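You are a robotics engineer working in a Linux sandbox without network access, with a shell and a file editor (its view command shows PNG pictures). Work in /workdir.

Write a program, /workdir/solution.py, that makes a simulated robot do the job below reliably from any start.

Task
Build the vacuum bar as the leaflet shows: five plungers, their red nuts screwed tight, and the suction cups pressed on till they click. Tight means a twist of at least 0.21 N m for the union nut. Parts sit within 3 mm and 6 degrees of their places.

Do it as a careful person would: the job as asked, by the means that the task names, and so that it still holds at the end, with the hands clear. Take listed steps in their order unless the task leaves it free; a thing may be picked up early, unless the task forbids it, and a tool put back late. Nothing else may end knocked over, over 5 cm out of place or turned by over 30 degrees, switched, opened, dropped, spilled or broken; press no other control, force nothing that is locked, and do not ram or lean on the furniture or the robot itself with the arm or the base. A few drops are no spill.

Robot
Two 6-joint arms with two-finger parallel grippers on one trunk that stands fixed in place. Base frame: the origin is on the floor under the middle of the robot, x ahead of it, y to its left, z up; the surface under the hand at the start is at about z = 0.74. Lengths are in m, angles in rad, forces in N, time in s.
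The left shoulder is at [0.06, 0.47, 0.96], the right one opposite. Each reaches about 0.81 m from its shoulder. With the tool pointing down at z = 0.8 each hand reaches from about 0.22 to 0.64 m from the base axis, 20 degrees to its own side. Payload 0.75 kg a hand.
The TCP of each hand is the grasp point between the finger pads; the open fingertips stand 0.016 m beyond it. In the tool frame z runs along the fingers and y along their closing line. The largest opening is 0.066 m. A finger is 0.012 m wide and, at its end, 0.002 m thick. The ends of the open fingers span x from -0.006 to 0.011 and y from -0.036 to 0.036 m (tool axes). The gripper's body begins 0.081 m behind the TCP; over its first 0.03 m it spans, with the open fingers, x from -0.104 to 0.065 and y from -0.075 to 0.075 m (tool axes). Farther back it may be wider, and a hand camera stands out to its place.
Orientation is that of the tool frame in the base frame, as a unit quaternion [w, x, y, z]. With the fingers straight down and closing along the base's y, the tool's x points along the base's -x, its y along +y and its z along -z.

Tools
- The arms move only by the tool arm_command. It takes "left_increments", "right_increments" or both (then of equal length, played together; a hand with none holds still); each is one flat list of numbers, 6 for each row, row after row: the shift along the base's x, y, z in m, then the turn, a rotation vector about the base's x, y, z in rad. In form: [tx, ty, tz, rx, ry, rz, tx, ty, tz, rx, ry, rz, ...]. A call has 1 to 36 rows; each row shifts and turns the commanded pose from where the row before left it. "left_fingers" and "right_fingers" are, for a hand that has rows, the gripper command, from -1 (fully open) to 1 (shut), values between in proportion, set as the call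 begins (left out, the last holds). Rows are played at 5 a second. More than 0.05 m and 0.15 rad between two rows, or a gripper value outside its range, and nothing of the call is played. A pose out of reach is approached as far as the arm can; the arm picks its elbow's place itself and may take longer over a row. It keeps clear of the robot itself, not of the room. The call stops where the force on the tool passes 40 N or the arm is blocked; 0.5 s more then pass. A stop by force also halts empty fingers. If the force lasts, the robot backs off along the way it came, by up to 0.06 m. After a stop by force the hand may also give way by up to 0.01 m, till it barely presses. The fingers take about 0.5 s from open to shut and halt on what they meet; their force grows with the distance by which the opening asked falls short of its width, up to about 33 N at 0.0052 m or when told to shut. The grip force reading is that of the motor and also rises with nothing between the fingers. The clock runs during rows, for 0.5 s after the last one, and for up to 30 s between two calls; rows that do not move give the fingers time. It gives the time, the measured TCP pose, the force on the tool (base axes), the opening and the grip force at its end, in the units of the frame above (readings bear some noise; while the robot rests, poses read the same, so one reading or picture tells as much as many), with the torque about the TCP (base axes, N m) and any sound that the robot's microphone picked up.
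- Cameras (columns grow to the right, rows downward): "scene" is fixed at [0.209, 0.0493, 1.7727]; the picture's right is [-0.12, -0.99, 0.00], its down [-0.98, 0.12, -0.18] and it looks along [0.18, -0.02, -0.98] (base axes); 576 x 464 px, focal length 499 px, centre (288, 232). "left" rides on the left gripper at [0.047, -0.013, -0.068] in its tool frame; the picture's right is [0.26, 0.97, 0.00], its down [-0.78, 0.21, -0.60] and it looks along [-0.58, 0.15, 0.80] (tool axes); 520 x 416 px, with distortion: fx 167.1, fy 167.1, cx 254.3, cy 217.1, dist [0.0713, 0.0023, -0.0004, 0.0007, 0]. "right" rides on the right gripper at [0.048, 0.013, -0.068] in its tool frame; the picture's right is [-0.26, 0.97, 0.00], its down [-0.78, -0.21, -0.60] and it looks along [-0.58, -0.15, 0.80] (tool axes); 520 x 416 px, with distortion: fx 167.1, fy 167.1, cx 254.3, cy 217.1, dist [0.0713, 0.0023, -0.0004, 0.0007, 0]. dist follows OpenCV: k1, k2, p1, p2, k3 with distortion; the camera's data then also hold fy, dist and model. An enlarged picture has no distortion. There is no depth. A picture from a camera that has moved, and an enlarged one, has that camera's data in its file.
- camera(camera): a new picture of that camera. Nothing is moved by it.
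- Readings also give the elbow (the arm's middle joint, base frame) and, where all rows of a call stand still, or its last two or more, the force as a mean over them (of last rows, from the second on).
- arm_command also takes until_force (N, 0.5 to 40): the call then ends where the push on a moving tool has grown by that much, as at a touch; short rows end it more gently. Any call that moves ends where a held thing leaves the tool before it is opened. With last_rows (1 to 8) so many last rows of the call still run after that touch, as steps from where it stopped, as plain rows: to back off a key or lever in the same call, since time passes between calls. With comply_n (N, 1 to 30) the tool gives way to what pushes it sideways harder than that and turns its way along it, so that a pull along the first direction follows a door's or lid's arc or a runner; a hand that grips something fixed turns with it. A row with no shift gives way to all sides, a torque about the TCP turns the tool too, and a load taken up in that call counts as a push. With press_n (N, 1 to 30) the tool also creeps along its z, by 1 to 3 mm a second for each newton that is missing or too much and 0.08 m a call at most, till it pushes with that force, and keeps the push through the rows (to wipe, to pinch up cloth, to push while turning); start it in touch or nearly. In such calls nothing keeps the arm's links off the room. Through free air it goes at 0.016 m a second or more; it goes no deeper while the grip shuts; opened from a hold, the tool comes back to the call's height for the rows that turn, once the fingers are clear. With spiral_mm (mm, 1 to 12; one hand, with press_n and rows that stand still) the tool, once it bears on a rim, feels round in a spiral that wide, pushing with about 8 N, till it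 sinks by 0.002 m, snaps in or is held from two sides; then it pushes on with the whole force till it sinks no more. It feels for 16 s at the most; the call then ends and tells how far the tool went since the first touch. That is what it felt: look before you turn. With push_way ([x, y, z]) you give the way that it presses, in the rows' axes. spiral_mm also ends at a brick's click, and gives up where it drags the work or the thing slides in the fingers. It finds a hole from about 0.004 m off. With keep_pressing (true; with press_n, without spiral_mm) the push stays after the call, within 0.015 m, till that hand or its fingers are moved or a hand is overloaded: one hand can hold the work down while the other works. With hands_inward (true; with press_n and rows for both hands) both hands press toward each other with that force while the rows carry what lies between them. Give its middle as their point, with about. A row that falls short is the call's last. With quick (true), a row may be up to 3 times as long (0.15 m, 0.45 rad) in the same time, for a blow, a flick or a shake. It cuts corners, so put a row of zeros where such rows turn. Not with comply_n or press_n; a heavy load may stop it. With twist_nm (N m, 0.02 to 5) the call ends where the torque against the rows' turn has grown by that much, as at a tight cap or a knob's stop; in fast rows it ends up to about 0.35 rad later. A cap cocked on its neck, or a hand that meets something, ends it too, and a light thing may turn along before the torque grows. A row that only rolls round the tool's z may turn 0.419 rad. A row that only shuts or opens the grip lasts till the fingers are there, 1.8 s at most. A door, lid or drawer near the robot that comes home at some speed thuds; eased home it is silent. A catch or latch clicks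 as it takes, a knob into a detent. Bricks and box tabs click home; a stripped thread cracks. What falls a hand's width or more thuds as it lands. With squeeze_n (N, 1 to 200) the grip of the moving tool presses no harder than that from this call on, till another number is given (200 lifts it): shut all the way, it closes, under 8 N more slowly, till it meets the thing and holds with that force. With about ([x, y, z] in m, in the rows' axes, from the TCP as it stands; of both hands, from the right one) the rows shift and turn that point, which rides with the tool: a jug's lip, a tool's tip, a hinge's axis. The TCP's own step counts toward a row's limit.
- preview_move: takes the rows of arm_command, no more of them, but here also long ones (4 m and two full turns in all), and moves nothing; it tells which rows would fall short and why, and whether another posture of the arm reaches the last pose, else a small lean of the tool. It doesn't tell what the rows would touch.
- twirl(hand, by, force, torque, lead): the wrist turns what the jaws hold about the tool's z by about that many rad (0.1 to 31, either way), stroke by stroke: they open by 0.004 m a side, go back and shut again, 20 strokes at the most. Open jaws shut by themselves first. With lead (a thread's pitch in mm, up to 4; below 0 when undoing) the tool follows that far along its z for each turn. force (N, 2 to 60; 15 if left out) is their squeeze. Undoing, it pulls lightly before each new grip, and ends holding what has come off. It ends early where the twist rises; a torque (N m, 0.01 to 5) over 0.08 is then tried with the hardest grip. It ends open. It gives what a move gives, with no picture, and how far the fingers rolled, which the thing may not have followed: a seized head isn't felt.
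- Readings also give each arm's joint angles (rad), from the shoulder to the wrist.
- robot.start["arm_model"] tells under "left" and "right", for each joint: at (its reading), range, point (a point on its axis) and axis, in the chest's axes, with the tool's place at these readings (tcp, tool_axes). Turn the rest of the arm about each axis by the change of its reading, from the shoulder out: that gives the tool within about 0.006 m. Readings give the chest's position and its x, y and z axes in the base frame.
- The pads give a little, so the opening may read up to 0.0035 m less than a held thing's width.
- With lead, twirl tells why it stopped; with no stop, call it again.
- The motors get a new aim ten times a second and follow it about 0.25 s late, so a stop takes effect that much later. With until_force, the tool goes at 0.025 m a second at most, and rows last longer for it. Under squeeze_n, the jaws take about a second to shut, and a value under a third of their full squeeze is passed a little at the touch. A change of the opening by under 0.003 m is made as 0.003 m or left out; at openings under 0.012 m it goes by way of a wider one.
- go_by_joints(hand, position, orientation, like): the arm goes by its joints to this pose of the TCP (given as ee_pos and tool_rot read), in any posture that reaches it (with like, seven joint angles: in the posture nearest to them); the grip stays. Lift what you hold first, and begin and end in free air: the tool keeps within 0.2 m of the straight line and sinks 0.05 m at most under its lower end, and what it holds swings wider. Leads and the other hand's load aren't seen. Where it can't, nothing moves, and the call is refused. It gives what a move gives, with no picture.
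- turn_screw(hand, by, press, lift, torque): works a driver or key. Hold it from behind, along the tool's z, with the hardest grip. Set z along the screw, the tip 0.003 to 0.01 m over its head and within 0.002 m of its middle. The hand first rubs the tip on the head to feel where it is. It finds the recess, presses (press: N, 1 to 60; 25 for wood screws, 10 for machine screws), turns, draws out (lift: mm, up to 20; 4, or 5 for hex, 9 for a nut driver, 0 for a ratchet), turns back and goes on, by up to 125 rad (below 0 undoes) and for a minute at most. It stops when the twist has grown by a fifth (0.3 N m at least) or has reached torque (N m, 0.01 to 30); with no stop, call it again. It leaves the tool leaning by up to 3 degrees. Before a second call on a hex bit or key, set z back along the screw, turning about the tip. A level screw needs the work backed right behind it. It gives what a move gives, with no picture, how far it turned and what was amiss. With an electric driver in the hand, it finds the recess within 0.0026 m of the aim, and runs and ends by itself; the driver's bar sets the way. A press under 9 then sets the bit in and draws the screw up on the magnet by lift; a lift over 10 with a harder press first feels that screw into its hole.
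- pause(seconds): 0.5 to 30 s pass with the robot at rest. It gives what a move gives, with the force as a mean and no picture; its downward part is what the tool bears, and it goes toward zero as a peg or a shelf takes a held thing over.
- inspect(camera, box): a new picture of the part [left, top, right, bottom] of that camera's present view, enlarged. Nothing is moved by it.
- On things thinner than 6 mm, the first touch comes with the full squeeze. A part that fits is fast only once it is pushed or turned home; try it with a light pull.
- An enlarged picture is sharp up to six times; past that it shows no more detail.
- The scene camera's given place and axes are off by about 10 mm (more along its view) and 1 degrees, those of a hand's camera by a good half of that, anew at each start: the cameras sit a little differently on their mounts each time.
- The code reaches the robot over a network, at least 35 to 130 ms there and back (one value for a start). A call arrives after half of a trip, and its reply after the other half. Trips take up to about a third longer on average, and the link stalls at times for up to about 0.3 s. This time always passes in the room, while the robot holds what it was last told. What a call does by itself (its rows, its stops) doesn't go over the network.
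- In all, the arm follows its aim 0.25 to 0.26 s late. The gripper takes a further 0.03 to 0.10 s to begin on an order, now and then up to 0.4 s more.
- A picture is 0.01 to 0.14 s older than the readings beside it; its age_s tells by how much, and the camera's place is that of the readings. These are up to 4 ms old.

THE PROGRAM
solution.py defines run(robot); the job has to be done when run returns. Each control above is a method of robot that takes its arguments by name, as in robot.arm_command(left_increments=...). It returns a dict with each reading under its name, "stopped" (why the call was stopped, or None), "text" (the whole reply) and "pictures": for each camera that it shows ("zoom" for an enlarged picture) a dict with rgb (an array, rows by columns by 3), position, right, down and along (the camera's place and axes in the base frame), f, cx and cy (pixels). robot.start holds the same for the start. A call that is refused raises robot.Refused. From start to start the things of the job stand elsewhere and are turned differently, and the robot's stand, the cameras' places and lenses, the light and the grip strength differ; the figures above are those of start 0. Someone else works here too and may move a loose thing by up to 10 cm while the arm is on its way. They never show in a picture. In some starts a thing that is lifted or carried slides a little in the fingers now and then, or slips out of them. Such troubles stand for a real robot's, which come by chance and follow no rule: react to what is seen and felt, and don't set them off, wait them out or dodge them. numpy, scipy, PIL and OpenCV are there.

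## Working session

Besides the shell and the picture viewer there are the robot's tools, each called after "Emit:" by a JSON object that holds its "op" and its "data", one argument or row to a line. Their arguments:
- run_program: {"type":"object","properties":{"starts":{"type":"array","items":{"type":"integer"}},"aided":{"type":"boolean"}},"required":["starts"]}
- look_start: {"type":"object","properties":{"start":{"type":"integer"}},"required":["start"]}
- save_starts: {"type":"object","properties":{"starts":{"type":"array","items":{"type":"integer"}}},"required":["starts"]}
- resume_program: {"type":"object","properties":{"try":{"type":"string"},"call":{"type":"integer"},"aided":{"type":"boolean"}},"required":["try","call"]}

Start 0 reads:
t: 0.0
left_ee_pos: [0.3305, 0.1245, 1.041]
left_tool_rot: [-0.004, 0.001, 1.0, 0.007]
left_contact_force: [1.0, -0.6, 0.9]
left_wrist_torque: [0.03, 0.02, -0.01]
left_finger_gap: 0.0661
left_finger_force: 0.0
left_joint angles: [0.906, 0.288, 0.0, 1.25, 0.0, 1.621, 0.904]
left_elbow: [0.148, 0.358, 1.2312]
right_ee_pos: [0.312, -0.1654, 1.0498]
right_tool_rot: [-0.005, -0.002, 1.0, -0.006]
right_contact_force: [-0.5, -0.4, 0.0]
right_wrist_torque: [0.04, -0.02, 0.01]
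right_finger_gap: 0.0661
right_finger_force: 0.1
right_joint angles: [0.88, 0.131, 0.0, 1.44, 0.0, 1.587, 0.874]
right_elbow: [0.1231, -0.3939, 1.2501]
chest position: [0.0001, -0.0001, 0.96]
chest axes: [[1.0, 0.0004, 0.0], [-0.0004, 1.0, 0.0], [0.0, 0.0, 1.0]]
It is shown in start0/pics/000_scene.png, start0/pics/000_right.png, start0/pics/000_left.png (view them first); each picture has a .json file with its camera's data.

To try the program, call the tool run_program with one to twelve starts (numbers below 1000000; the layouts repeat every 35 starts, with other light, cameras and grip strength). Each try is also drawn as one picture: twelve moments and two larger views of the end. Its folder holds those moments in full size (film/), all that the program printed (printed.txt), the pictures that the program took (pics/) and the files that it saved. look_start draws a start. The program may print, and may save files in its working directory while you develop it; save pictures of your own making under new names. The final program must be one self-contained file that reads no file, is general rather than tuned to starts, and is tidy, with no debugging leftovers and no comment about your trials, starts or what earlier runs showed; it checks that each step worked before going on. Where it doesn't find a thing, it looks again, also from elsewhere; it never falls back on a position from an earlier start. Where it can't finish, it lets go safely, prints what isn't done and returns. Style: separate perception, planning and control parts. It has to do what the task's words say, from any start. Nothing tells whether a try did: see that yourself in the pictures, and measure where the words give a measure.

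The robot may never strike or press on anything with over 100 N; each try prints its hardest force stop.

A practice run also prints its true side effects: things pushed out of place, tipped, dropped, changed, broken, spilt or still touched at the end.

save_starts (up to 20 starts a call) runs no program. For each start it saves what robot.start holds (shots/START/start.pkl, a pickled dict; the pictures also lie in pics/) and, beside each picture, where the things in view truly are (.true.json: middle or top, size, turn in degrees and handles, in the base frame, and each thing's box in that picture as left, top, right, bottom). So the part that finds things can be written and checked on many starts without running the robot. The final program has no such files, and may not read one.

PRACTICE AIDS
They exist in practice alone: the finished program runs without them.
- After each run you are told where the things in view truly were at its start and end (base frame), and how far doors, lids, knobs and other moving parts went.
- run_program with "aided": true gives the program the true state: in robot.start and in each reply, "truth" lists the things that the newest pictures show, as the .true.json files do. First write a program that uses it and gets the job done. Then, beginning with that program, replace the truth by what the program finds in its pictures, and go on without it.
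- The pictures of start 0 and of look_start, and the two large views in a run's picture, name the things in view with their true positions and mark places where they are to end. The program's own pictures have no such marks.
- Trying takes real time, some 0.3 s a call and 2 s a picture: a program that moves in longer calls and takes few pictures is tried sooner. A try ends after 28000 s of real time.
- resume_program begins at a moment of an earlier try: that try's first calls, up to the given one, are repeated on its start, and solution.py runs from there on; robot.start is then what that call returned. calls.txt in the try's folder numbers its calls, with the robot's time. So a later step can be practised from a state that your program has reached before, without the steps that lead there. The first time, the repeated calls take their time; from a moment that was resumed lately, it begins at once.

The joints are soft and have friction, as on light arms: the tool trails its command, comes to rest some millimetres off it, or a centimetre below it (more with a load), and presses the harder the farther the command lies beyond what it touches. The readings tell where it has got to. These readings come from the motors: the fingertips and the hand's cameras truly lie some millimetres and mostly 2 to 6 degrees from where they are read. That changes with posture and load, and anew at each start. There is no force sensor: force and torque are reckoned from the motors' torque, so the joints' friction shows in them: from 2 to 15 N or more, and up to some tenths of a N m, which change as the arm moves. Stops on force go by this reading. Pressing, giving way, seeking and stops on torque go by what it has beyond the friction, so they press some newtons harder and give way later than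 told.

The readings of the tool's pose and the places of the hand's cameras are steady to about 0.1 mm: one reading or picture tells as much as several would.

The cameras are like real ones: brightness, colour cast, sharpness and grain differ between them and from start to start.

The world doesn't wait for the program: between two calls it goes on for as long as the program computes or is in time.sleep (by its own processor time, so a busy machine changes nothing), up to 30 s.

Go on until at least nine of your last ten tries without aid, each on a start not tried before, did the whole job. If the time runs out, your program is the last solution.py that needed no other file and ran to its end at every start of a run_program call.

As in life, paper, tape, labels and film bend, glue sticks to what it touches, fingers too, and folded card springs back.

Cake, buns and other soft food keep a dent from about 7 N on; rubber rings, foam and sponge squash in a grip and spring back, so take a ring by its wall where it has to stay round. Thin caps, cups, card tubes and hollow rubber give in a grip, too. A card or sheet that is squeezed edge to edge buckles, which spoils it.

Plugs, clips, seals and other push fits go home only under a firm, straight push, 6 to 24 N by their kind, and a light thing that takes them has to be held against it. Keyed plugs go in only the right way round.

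```bash
cd /workdir; ls -laR . | head -50; cat start0/pics/*.json; nproc; free -g; python3 -V; python3 -c "import cv2, scipy, numpy; print(cv2.__version__, scipy.__version__, numpy.__version__)"; pip list 2>/dev/null
```

```text
.:
total 16
drwxr-xr-x  4 agent agent 4096 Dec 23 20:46 .
drwxr-xr-x 22 root  root  4096 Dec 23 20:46 ..
drwxr-xr-x  2 agent agent 4096 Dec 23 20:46 pics
drwxr-xr-x  3 agent agent 4096 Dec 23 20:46 start0

./pics:
total 8
drwxr-xr-x 2 agent agent 4096 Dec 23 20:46 .
drwxr-xr-x 4 agent agent 4096 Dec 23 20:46 ..

./start0:
total 12
drwxr-xr-x 3 agent agent 4096 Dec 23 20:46 .
drwxr-xr-x 4 agent agent 4096 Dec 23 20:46 ..
drwxr-xr-x 2 agent agent 4096 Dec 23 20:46 pics

./start0/pics:
total 920
drwxr-xr-x 2 agent agent   4096 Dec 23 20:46 .
drwxr-xr-x 3 agent agent   4096 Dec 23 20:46 ..
-rw-r--r-- 1 agent agent    273 Jan  1  1970 000_left.json
-rw-r--r-- 1 agent agent 279866 Jan  1  1970 000_left.png
-rw-r--r-- 1 agent agent    277 Jan  1  1970 000_right.json
-rw-r--r-- 1 agent agent 274016 Jan  1  1970 000_right.png
-rw-r--r-- 1 agent agent    196 Jan  1  1970 000_scene.json
-rw-r--r-- 1 agent agent 364319 Jan  1  1970 000_scene.png
{"position": [0.2841, 0.1114, 1.11], "right": [-0.2543, 0.967, 0.0149], "down": [0.7814, 0.1964, 0.5924], "along": [0.5699, 0.1623, -0.8056], "f": 167.1, "cx": 254.3, "cy": 217.1, "fy": 167.1, "dist": [0.0713, 0.0023, -0.0004, 0.0007, 0], "model": "radial", "age_s": 0.106}{"position": [0.2647, -0.1523, 1.1179], "right": [0.252, 0.9676, -0.0141], "down": [0.7822, -0.1951, 0.5918], "along": [0.5698, -0.1602, -0.806], "f": 167.1, "cx": 254.3, "cy": 217.1, "fy": 167.1, "dist": [0.0713, 0.0023, -0.0004, 0.0007, 0], "model": "radial", "age_s": 0.126}{"position": [0.209, 0.0493, 1.7727], "right": [-0.1212, -0.9926, 0.0], "down":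 [-0.9761, 0.1192, -0.1816], "along": [0.1803, -0.022, -0.9834], "f": 499.4, "cx": 288.0, "cy": 232.0, "age_s": 0.11}2
               total        used        free      shared  buff/cache   available
Mem:               3           0           3           0           0           3
Swap:              0           0           0
Python 3.13.15
4.12.0 1.16.1 2.3.5
```

View /workdir/start0/pics/000_scene.png

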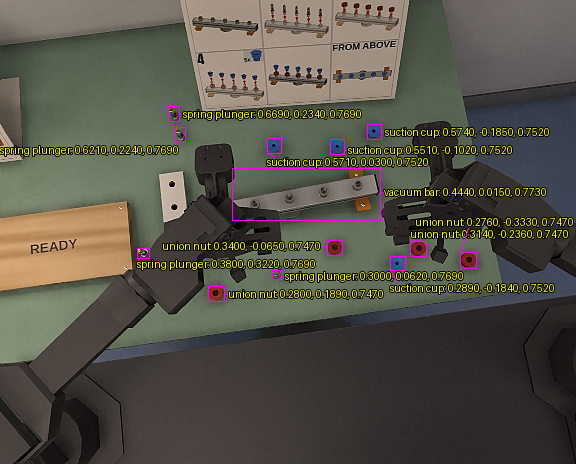

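View /workdir/start0/pics/000_right.png

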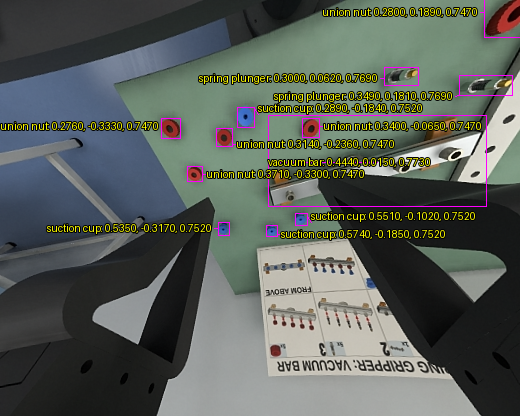

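View /workdir/start0/pics/000_left.png

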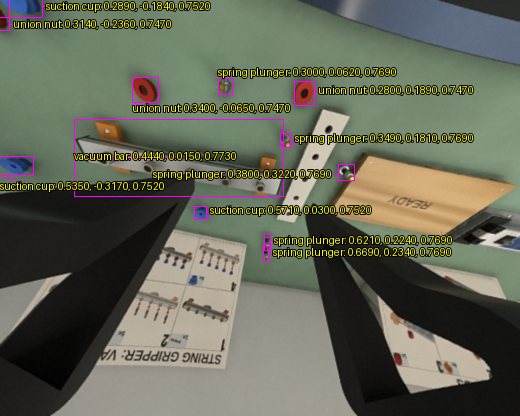

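Emit:
{"op": "save_starts", "data": {
  "starts": [0,1,2,3,4,5,6,7,8,9,10,11,12,13,14,15,16,17,18,19]
}}

```text
shots/0: start.pkl, pics/000_scene.true.json, pics/000_right.true.json, pics/000_left.true.json
shots/1: start.pkl, pics/000_scene.true.json, pics/000_right.true.json, pics/000_left.true.json
shots/2: start.pkl, pics/000_scene.true.json, pics/000_right.true.json, pics/000_left.true.json
shots/3: start.pkl, pics/000_scene.true.json, pics/000_right.true.json, pics/000_left.true.json
shots/4: start.pkl, pics/000_scene.true.json, pics/000_right.true.json, pics/000_left.true.json
shots/5: start.pkl, pics/000_scene.true.json, pics/000_right.true.json, pics/000_left.true.json
shots/6: start.pkl, pics/000_scene.true.json, pics/000_right.true.json, pics/000_left.true.json
shots/7: start.pkl, pics/000_scene.true.json, pics/000_right.true.json, pics/000_left.true.json
shots/8: start.pkl, pics/000_scene.true.json, pics/000_right.true.json, pics/000_left.true.json
shots/9: start.pkl, pics/000_scene.true.json, pics/000_right.true.json, pics/000_left.true.json
shots/10: start.pkl, pics/000_scene.true.json, pics/000_right.true.json, pics/000_left.true.json
shots/11: start.pkl, pics/000_scene.true.json, pics/000_right.true.json, pics/000_left.true.json
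shots/12: start.pkl, pics/000_scene.true.json, pics/000_right.true.json, pics/000_left.true.json
shots/13: start.pkl, pics/000_scene.true.json, pics/000_right.true.json, pics/000_left.true.json
shots/14: start.pkl, pics/000_scene.true.json, pics/000_right.true.json, pics/000_left.true.json
shots/15: start.pkl, pics/000_scene.true.json, pics/000_right.true.json, pics/000_left.true.json
shots/16: start.pkl, pics/000_scene.true.json, pics/000_right.true.json, pics/000_left.true.json
shots/17: start.pkl, pics/000_scene.true.json, pics/000_right.true.json, pics/000_left.true.json
shots/18: start.pkl, pics/000_scene.true.json, pics/000_right.true.json, pics/000_left.true.json
shots/19: start.pkl, pics/000_scene.true.json, pics/000_right.true.json, pics/000_left.true.json
```

```bash
cd /workdir; cat > solution.py <<'EOF'
import pickle
def run(robot):
    s = robot.start
    print({k: v for k, v in s.items() if k != 'pictures'})
    for box in ([170,0,410,120],[180,0,300,60],[280,0,400,60],[180,45,300,115],[280,35,400,105],[220,150,400,240],[130,90,230,290],[0,60,140,300]):
        r = robot.inspect(camera='scene', box=box)
        print(r['text'])
        print({k:(v.shape if k=='rgb' else v) for k,v in r['pictures']['zoom'].items()})
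    print(dir(robot))
EOF
```

```text
(no output)
```

Emit:
{"op": "run_program", "data": {
  "starts": [0],
  "aided": true
}}

```text
start 0: the program ran to its end; ended at 1 s after 8 calls; force stops 0; side effects: none; picture: runs/002_start0/film.png
truly, at the start (base frame, m): vacuum bar middle [0.444, 0.015, 0.773], turned -87.0 degrees; spring plunger middle [0.3, 0.062, 0.769], turned -174.0 degrees; spring plunger middle [0.621, 0.224, 0.769], turned -70.0 degrees; spring plunger middle [0.38, 0.322, 0.769], turned 131.0 degrees; spring plunger middle [0.669, 0.234, 0.769], turned 10.0 degrees; spring plunger middle [0.349, 0.181, 0.769], turned 105.0 degrees; union nut middle [0.28, 0.189, 0.747], turned 119.0 degrees; suction cup middle [0.535, -0.317, 0.752], turned 138.0 degrees; union nut middle [0.371, -0.33, 0.747], turned 79.0 degrees; suction cup middle [0.289, -0.184, 0.752], turned -104.0 degrees; union nut middle [0.34, -0.065, 0.747], turned 23.0 degrees; suction cup middle [0.574, -0.185, 0.752], turned 173.0 degrees; union nut middle [0.314, -0.236, 0.747], turned 9.0 degrees; suction cup middle [0.571, 0.03, 0.752], turned -174.0 degrees; union nut middle [0.276, -0.333, 0.747], turned -157.0 degrees; suction cup middle [0.551, -0.102, 0.752], turned 20.0 degrees
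truly, at the end (base frame, m): vacuum bar middle [0.444, 0.015, 0.773], turned -87.0 degrees; spring plunger middle [0.3, 0.062, 0.769], turned -174.0 degrees; spring plunger middle [0.621, 0.224, 0.769], turned -70.0 degrees; spring plunger middle [0.38, 0.322, 0.769], turned 131.0 degrees; spring plunger middle [0.669, 0.234, 0.769], turned 10.0 degrees; spring plunger middle [0.349, 0.181, 0.769], turned 105.0 degrees; union nut middle [0.28, 0.189, 0.747], turned 119.0 degrees; suction cup middle [0.535, -0.317, 0.752], turned 138.0 degrees; union nut middle [0.371, -0.33, 0.747], turned 79.0 degrees; suction cup middle [0.289, -0.184, 0.752], turned -104.0 degrees; union nut middle [0.34, -0.065, 0.747], turned 23.0 degrees; suction cup middle [0.574, -0.185, 0.752], turned 173.0 degrees; union nut middle [0.314, -0.236, 0.747], turned 9.0 degrees; suction cup middle [0.571, 0.03, 0.752], turned -174.0 degrees; union nut middle [0.276, -0.333, 0.747], turned -157.0 degrees; suction cup middle [0.551, -0.102, 0.752], turned 20.0 degrees
493, 1.7727]), 'right': array([-0.1212, -0.9926,  0.    ]), 'down': array([-0.9761,  0.1192, -0.1816]), 'along': array([ 0.1803, -0.022 , -0.9834]), 'f': 2397.1, 'cx': 518.4, 'cy': 1113.6, 'age_s': 0.13, 'rgb': (464, 576, 3)}
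4.80 times; it has an f, cx and cy of its own
{'position': array([0.209 , 0.0493, 1.7727]), 'right': array([-0.1212, -0.9926,  0.    ]), 'down': array([-0.9761,  0.1192, -0.1816]), 'along': array([ 0.1803, -0.022 , -0.9834]), 'f': 2397.1, 'cx': 38.4, 'cy': 1113.6, 'age_s': 0.126, 'rgb': (464, 576, 3)}
4.80 times; it has an f, cx and cy of its own
{'position': array([0.209 , 0.0493, 1.7727]), 'right': array([-0.1212, -0.9926,  0.    ]), 'down': array([-0.9761,  0.1192, -0.1816]), 'along': array([ 0.1803, -0.022 , -0.9834]), 'f': 2397.1, 'cx': 518.4, 'cy': 961.6, 'age_s': 0.099, 'rgb': (464, 576, 3)}
4.80 times; it has an f, cx and cy of its own
{'position': array([0.209 , 0.0493, 1.7727]), 'right': array([-0.1212, -0.9926,  0.    ]), 'down': array([-0.9761,  0.1192, -0.1816]), 'along': array([ 0.1803, -0.022 , -0.9834]), 'f': 2397.1, 'cx': 38.4, 'cy': 1009.6, 'age_s': 0.129, 'rgb': (464, 576, 3)}
3.20 times; it has an f, cx and cy of its own
{'position': array([0.209 , 0.0493, 1.7727]), 'right': array([-0.1212, -0.9926,  0.    ]), 'down': array([-0.9761,  0.1192, -0.1816]), 'along': array([ 0.1803, -0.022 , -0.9834]), 'f': 1598.1, 'cx': 217.6, 'cy': 350.4, 'age_s': 0.126, 'rgb': (464, 576, 3)}
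2.32 times; it has an f, cx and cy of its own
{'position': array([0.209 , 0.0493, 1.7727]), 'right': array([-0.1212, -0.9926,  0.    ]), 'down': array([-0.9761,  0.1192, -0.1816]), 'along': array([ 0.1803, -0.022 , -0.9834]), 'f': 1158.6, 'cx': 538.6, 'cy': 329.4, 'age_s': 0.109, 'rgb': (464, 576, 3)}
1.93 times; it has an f, cx and cy of its own
{'position': array([0.209 , 0.0493, 1.7727]), 'right': array([-0.1212, -0.9926,  0.    ]), 'down': array([-0.9761,  0.1192, -0.1816]), 'along': array([ 0.1803, -0.022 , -0.9834]), 'f': 965.5, 'cx': 556.8, 'cy': 332.5, 'age_s': 0.115, 'rgb': (464, 576, 3)}
['Refused', '__class__', '__delattr__', '__dict__', '__dir__', '__doc__', '__eq__', '__firstlineno__', '__format__', '__ge__', '__getattr__', '__getattribute__', '__getstate__', '__gt__', '__hash__', '__init__', '__init_subclass__', '__le__', '__lt__', '__module__', '__ne__', '__new__', '__reduce__', '__reduce_ex__', '__repr__', '__setattr__', '__sizeof__', '__static_attributes__', '__str__', '__subclasshook__', '__weakref__', '_answer', '_n', 'start']
```

```bash
cd /workdir; ls -R runs | head -60; cat runs/002_start0/printed.txt | head -c 9000; cat runs/002_start0/calls.txt; cat shots/0/pics/000_scene.true.json
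```

```text
runs:
002_start0

runs/002_start0:
calls.txt
film
film.png
pics
printed.txt
solution.py

runs/002_start0/film:
00_0s.png
01_0s.png
02_0s.png
03_0s.png
04_0s.png
05_0s.png
06_1s.png
07_1s.png
08_1s.png
09_1s.png
10_1s.png
11_1s.png

runs/002_start0/pics:
000_left.json
000_left.png
000_right.json
000_right.png
000_scene.json
000_scene.png
001_zoom.json
001_zoom.png
002_zoom.json
002_zoom.png
003_zoom.json
003_zoom.png
004_zoom.json
004_zoom.png
005_zoom.json
005_zoom.png
006_zoom.json
006_zoom.png
007_zoom.json
007_zoom.png
008_zoom.json
008_zoom.png
{'stopped': None, 'text': 't: 0.0\nleft_ee_pos: [0.3305, 0.1245, 1.041]\nleft_tool_rot: [-0.004, 0.001, 1.0, 0.007]\nleft_contact_force: [1.0, -0.6, 0.9]\nleft_wrist_torque: [0.03, 0.02, -0.01]\nleft_finger_gap: 0.0661\nleft_finger_force: 0.0\nleft_joint angles: [0.906, 0.288, 0.0, 1.25, 0.0, 1.621, 0.904]\nleft_elbow: [0.148, 0.358, 1.2312]\nright_ee_pos: [0.312, -0.1654, 1.0498]\nright_tool_rot: [-0.005, -0.002, 1.0, -0.006]\nright_contact_force: [-0.5, -0.4, 0.0]\nright_wrist_torque: [0.04, -0.02, 0.01]\nright_finger_gap: 0.0661\nright_finger_force: 0.1\nright_joint angles: [0.88, 0.131, 0.0, 1.44, 0.0, 1.587, 0.874]\nright_elbow: [0.1231, -0.3939, 1.2501]\nchest position: [0.0001, -0.0001, 0.96]\nchest axes: [[1.0, 0.0004, 0.0], [-0.0004, 1.0, 0.0], [0.0, 0.0, 1.0]]', 't': 0.0, 'left_ee_pos': [0.3305, 0.1245, 1.041], 'left_tool_rot': [-0.004, 0.001, 1.0, 0.007], 'left_contact_force': [1.0, -0.6, 0.9], 'left_wrist_torque': [0.03, 0.02, -0.01], 'left_finger_gap': 0.0661, 'left_finger_force': 0.0, 'left_joint angles': [0.906, 0.288, 0.0, 1.25, 0.0, 1.621, 0.904], 'left_elbow': [0.148, 0.358, 1.2312], 'right_ee_pos': [0.312, -0.1654, 1.0498], 'right_tool_rot': [-0.005, -0.002, 1.0, -0.006], 'right_contact_force':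 [-0.5, -0.4, 0.0], 'right_wrist_torque': [0.04, -0.02, 0.01], 'right_finger_gap': 0.0661, 'right_finger_force': 0.1, 'right_joint angles': [0.88, 0.131, 0.0, 1.44, 0.0, 1.587, 0.874], 'right_elbow': [0.1231, -0.3939, 1.2501], 'chest position': [0.0001, -0.0001, 0.96], 'chest axes': [[1.0, 0.0004, 0.0], [-0.0004, 1.0, 0.0], [0.0, 0.0, 1.0]], 'truth': [{'name': 'vacuum bar', 'centre': [0.444, 0.015, 0.773], 'size': [0.366, 0.09, 0.066], 'yaw': -87.0, 'tilt': 0, 'foot_top_z': [0.74, 0.806]}, {'name': 'spring plunger', 'centre': [0.3, 0.062, 0.769], 'size': [0.018, 0.018, 0.058], 'yaw': -174.0, 'tilt': 0, 'foot_top_z': [0.74, 0.798]}, {'name': 'spring plunger', 'centre': [0.621, 0.224, 0.769], 'size': [0.018, 0.018, 0.058], 'yaw': -70.0, 'tilt': 0, 'foot_top_z': [0.74, 0.798]}, {'name': 'spring plunger', 'centre': [0.38, 0.322, 0.769], 'size': [0.018, 0.018, 0.058], 'yaw': 131.0, 'tilt': 0, 'foot_top_z': [0.74, 0.798]}, {'name': 'spring plunger', 'centre': [0.669, 0.234, 0.769], 'size': [0.018, 0.018, 0.058], 'yaw': 10.0, 'tilt': 0, 'foot_top_z': [0.74, 0.798]}, {'name': 'spring plunger', 'centre': [0.349, 0.181, 0.769], 'size': [0.018, 0.018, 0.058], 'yaw': 105.0, 'tilt': 0, 'foot_top_z': [0.74, 0.798]}, {'name': 'union nut', 'centre': [0.28, 0.189, 0.747], 'size': [0.03, 0.029, 0.014], 'yaw': 119.0, 'tilt': 0, 'foot_top_z': [0.74, 0.754]}, {'name': 'suction cup', 'centre': [0.535, -0.317, 0.752], 'size': [0.03, 0.03, 0.025], 'yaw': 138.0, 'tilt': 0, 'foot_top_z': [0.74, 0.765]}, {'name': 'union nut', 'centre': [0.371, -0.33, 0.747], 'size': [0.03, 0.029, 0.014], 'yaw': 79.0, 'tilt': 0, 'foot_top_z': [0.74, 0.754]}, {'name': 'suction cup', 'centre': [0.289, -0.184, 0.752], 'size': [0.03, 0.03, 0.025], 'yaw': -104.0, 'tilt': 0, 'foot_top_z': [0.74, 0.765]}, {'name': 'union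 nut', 'centre': [0.34, -0.065, 0.747], 'size': [0.03, 0.029, 0.014], 'yaw': 23.0, 'tilt': 0, 'foot_top_z': [0.74, 0.754]}, {'name': 'suction cup', 'centre': [0.574, -0.185, 0.752], 'size': [0.03, 0.03, 0.025], 'yaw': 173.0, 'tilt': 0, 'foot_top_z': [0.74, 0.765]}, {'name': 'union nut', 'centre': [0.314, -0.236, 0.747], 'size': [0.03, 0.029, 0.014], 'yaw': 9.0, 'tilt': 0, 'foot_top_z': [0.74, 0.754]}, {'name': 'suction cup', 'centre': [0.571, 0.03, 0.752], 'size': [0.03, 0.03, 0.025], 'yaw': -174.0, 'tilt': 0, 'foot_top_z': [0.74, 0.765]}, {'name': 'union nut', 'centre': [0.276, -0.333, 0.747], 'size': [0.03, 0.029, 0.014], 'yaw': -157.0, 'tilt': 0, 'foot_top_z': [0.74, 0.754]}, {'name': 'suction cup', 'centre': [0.551, -0.102, 0.752], 'size': [0.03, 0.03, 0.025], 'yaw': 20.0, 'tilt': 0, 'foot_top_z': [0.74, 0.765]}], 'arm_model': {'left': {'at': [0.9067, 0.2878, 0.0, 1.24948, -0.00035, 1.62106, 0.90356], 'range': [[-3.05433, 3.05433], [-1.81514, 1.22173], [0.0, 0.0], [0.03491, 3.10669], [-3.05433, 3.05433], [-1.8326, 2.19911], [-3.05433, 3.05433]], 'point': [[0.06, 0.47, -0.048], [0.06, 0.47, 0.0], [0.06, 0.47, 0.0], [0.1477, 0.358, 0.2708], [0.2709, 0.2006, 0.2775], [0.3325, 0.1219, 0.2808], [0.3314, 0.1233, 0.1761]], 'axis': [[0.0, 0.0, -1.0], [0.7875, 0.6164, 0.0], [0.0, 0.0, 0.0], [0.7875, 0.6164, 0.0], [-0.616, 0.787, -0.0336], [0.7875, 0.6164, 0.0003], [0.01, -0.0133, 0.9999]], 'slides': [False, False, False, False, False, False, False], 'tcp': [0.3306, 0.1245, 0.0811], 'tool_axes': [[-1.0, 0.0023, 0.0093], [0.0024, 0.9999, 0.0133], [-0.0092, 0.0133, -0.9999]]}, 'right': {'at': [0.8793, 0.13125, 0.0, 1.4399, 0.00035, 1.5865, 0.87493], 'range': [[-3.05433, 3.05433], [-1.81514, 1.22173], [0.0, 0.0], [0.03491, 3.10669], [-3.05433, 3.05433], [-1.8326, 2.19911], [-3.05433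, 3.05433]], 'point': [[0.06, -0.47, -0.0481], [0.06, -0.47, 0.0], [0.06, -0.47, 0.0], [0.1227, -0.3943, 0.2896], [0.2502, -0.2402, 0.2896], [0.314, -0.1632, 0.2895], [0.3129, -0.1645, 0.1848]], 'axis': [[0.0, 0.0, 1.0], [-0.7703, 0.6377, 0.0], [0.0, 0.0, 0.0], [-0.7703, 0.6377, 0.0], [0.6377, 0.7703, -0.0003], [-0.7703, 0.6377, 0.0003], [-0.0105, -0.0122, -0.9999]], 'slides': [False, False, False, False, False, False, False], 'tcp': [0.312, -0.1656, 0.0898], 'tool_axes': [[-0.9999, -0.0035, 0.0097], [-0.0036, 0.9999, -0.0122], [-0.0097, -0.0122, -0.9999]]}}}
2.40 times; it has an f, cx and cy of its own
{'position': array([0.209 , 0.0493, 1.7727]), 'right': array([-0.1212, -0.9926,  0.    ]), 'down': array([-0.9761,  0.1192, -0.1816]), 'along': array([ 0.1803, -0.022 , -0.9834]), 'f': 1198.5, 'cx': 283.2, 'cy': 556.8, 'age_s': 0.1, 'rgb': (464, 576, 3)}
4.80 times; it has an f, cx and cy of its own
{'position': array([0.209 , 0.0493, 1.7727]), 'right': array([-0.1212, -0.9926,  0.    ]), 'down': array([-0.9761,  0.1192, -0.1816]), 'along': array([ 0.1803, -0.022 , -0.9834]), 'f': 2397.1, 'cx': 518.4, 'cy': 1113.6, 'age_s': 0.13, 'rgb': (464, 576, 3)}
4.80 times; it has an f, cx and cy of its own
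{'position': array([0.209 , 0.0493, 1.7727]), 'right': array([-0.1212, -0.9926,  0.    ]), 'down': array([-0.9761,  0.1192, -0.1816]), 'along': array([ 0.1803, -0.022 , -0.9834]), 'f': 2397.1, 'cx': 38.4, 'cy': 1113.6, 'age_s': 0.126, 'rgb': (464, 576, 3)}
4.80 times; it has an f, cx and cy of its own
{'position': array([0.209 , 0.0493, 1.7727]), 'right': array([-0.1212, -0.9926,  0.    ]), 'down': array([-0.9761,  0.1192, -0.1816]), 'along': array([ 0.1803, -0.022 , -0.9834]), 'f': 2397.1, 'cx': 518.4, 'cy': 961.6, 'age_s': 0.099, 'rgb': (464, 576, 3)}
4.80 times; it has an f, cx and cy of its own
{'position': array([0.209 , 0.0493, 1.7727]), 'right': array([-0.1212, -0.9926,  0.    ]), 'down': array([-0.9761,  0.1192, -0.1816]), 'along': array([ 0.1803, -0.022 , -0.9834]), 'f': 2397.1, 'cx': 38.4, 'cy': 1009.6, 'age_s': 0.129, 'rgb': (464, 576, 3)}
3.20 times; it has an f, cx and cy of its own
{'position': array([0.209 , 0.0493, 1.7727]), 'right': array([-0.1212, -0.9926,  0.    ]), 'down': array([-0.9761,  0.1192, -0.1816]), 'along': array([ 0.1803, -0.022 , -0.9834]), 'f': 1598.1, 'cx': 217.6, 'cy': 350.4, 'age_s': 0.126, 'rgb': (464, 576, 3)}
2.32 times; it has an f, cx and cy of its own
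{'position': array([0.209 , 0.0493, 1.7727]), 'right': array([-0.1212, -0.9926,  0.    ]), 'down': array([-0.9761,  0.1192, -0.1816]), 'along': array([ 0.1803, -0.022 , -0.9834]), 'f': 1158.6, 'cx': 538.6, 'cy': 329.4, 'age_s': 0.109, 'rgb': (464, 576, 3)}
1.93 times; it has an f, cx and cy of its own
{'position': array([0.209 , 0.0493, 1.7727]), 'right': array([-0.1212, -0.9926,  0.    ]), 'down': array([-0.9761,  0.1192, -0.1816]), 'along': array([ 0.1803, -0.022 , -0.9834]), 'f': 965.5, 'cx': 556.8, 'cy': 332.5, 'age_s': 0.115, 'rgb': (464, 576, 3)}
['Refused', '__class__', '__delattr__', '__dict__', '__dir__', '__doc__', '__eq__', '__firstlineno__', '__format__', '__ge__', '__getattr__', '__getattribute__', '__getstate__', '__gt__', '__hash__', '__init__', '__init_subclass__', '__le__', '__lt__', '__module__', '__ne__', '__new__', '__reduce__', '__reduce_ex__', '__repr__', '__setattr__', '__sizeof__', '__static_attributes__', '__str__', '__subclasshook__', '__weakref__', '_answer', '_n', 'start']
1 0.1 s inspect
2 0.2 s inspect
3 0.3 s inspect
4 0.5 s inspect
5 0.6 s inspect
6 0.8 s inspect
7 0.9 s inspect
8 1.0 s inspect
{"time_s": 0.0, "things": [{"name": "vacuum bar", "centre": [0.444, 0.015, 0.773], "size": [0.366, 0.09, 0.066], "yaw": -87.0, "tilt": 0, "foot_top_z": [0.74, 0.806], "box": [232, 168, 380, 220]}, {"name": "spring plunger", "centre": [0.3, 0.062, 0.769], "size": [0.018, 0.018, 0.058], "yaw": -174.0, "tilt": 0, "foot_top_z": [0.74, 0.798], "box": [272, 270, 281, 279]}, {"name": "spring plunger", "centre": [0.621, 0.224, 0.769], "size": [0.018, 0.018, 0.058], "yaw": -70.0, "tilt": 0, "foot_top_z": [0.74, 0.798], "box": [175, 127, 185, 141]}, {"name": "spring plunger", "centre": [0.38, 0.322, 0.769], "size": [0.018, 0.018, 0.058], "yaw": 131.0, "tilt":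 0, "foot_top_z": [0.74, 0.798], "box": [137, 248, 149, 258]}, {"name": "spring plunger", "centre": [0.669, 0.234, 0.769], "size": [0.018, 0.018, 0.058], "yaw": 10.0, "tilt": 0, "foot_top_z": [0.74, 0.798], "box": [168, 106, 179, 121]}, {"name": "spring plunger", "centre": [0.349, 0.181, 0.769], "size": [0.018, 0.018, 0.058], "yaw": 105.0, "tilt": 0, "foot_top_z": [0.74, 0.798]}, {"name": "union nut", "centre": [0.28, 0.189, 0.747], "size": [0.03, 0.029, 0.014], "yaw": 119.0, "tilt": 0, "foot_top_z": [0.74, 0.754], "box": [208, 286, 224, 301]}, {"name": "suction cup", "centre": [0.535, -0.317, 0.752], "size": [0.03, 0.03, 0.025], "yaw": 138.0, "tilt": 0, "foot_top_z": [0.74, 0.765]}, {"name": "union nut", "centre": [0.371, -0.33, 0.747], "size": [0.03, 0.029, 0.014], "yaw": 79.0, "tilt": 0, "foot_top_z": [0.74, 0.754]}, {"name": "suction cup", "centre": [0.289, -0.184, 0.752], "size": [0.03, 0.03, 0.025], "yaw": -104.0, "tilt": 0, "foot_top_z": [0.74, 0.765], "box": [390, 256, 405, 270]}, {"name": "union nut", "centre": [0.34, -0.065, 0.747], "size": [0.03, 0.029, 0.014], "yaw": 23.0, "tilt": 0, "foot_top_z": [0.74, 0.754], "box": [327, 240, 342, 255]}, {"name": "suction cup", "centre": [0.574, -0.185, 0.752], "size": [0.03, 0.03, 0.025], "yaw": 173.0, "tilt": 0, "foot_top_z": [0.74, 0.765], "box": [367, 124, 381, 139]}, {"name": "union nut", "centre": [0.314, -0.236, 0.747], "size": [0.03, 0.029, 0.014], "yaw": 9.0, "tilt": 0, "foot_top_z": [0.74, 0.754], "box": [410, 241, 426, 256]}, {"name": "suction cup", "centre": [0.571, 0.03, 0.752], "size": [0.03, 0.03, 0.025], "yaw": -174.0, "tilt": 0, "foot_top_z": [0.74, 0.765], "box": [267, 138, 281, 153]}, {"name": "union nut", "centre": [0.276, -0.333, 0.747], "size": [0.03, 0.029, 0.014], "yaw": -157.0, "tilt": 0, "foot_top_z":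 [0.74, 0.754], "box": [460, 252, 476, 268]}, {"name": "suction cup", "centre": [0.551, -0.102, 0.752], "size": [0.03, 0.03, 0.025], "yaw": 20.0, "tilt": 0, "foot_top_z": [0.74, 0.765], "box": [330, 139, 344, 154]}]}
```

```bash
cd /workdir; mkdir -p tmp; cat > mont.py <<'EOF'
import sys, cv2, numpy as np
def mont(files, out, cols=2, scale=1.0, label=True):
    ims=[cv2.imread(f) if isinstance(f,str) else f for f in files]
    ims=[cv2.resize(i,None,fx=scale,fy=scale,interpolation=cv2.INTER_CUBIC if scale>1 else cv2.INTER_AREA) for i in ims]
    h=max(i.shape[0] for i in ims); w=max(i.shape[1] for i in ims)
    rows=(len(ims)+cols-1)//cols
    M=np.zeros((rows*h,cols*w,3),np.uint8)
    for k,i in enumerate(ims):
        r,c=divmod(k,cols); M[r*h:r*h+i.shape[0],c*w:c*w+i.shape[1]]=i
        if label and isinstance(files[k],str):
            cv2.putText(M,'/'.join(files[k].split('/')[-3:]).replace('pics/',''),(c*w+3,r*h+12),cv2.FONT_HERSHEY_SIMPLEX,0.4,(0,255,255),1)
    cv2.imwrite(out,M)
if __name__=='__main__':
    mont(sys.argv[4:],sys.argv[1],int(sys.argv[2]),float(sys.argv[3]))
EOF
python3 mont.py tmp/a.png 2 1.3 runs/002_start0/pics/00[2-5]_zoom.png; python3 mont.py tmp/b.png 2 1.3 runs/002_start0/pics/00[1678]_zoom.png
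```

```text
(no output)
```

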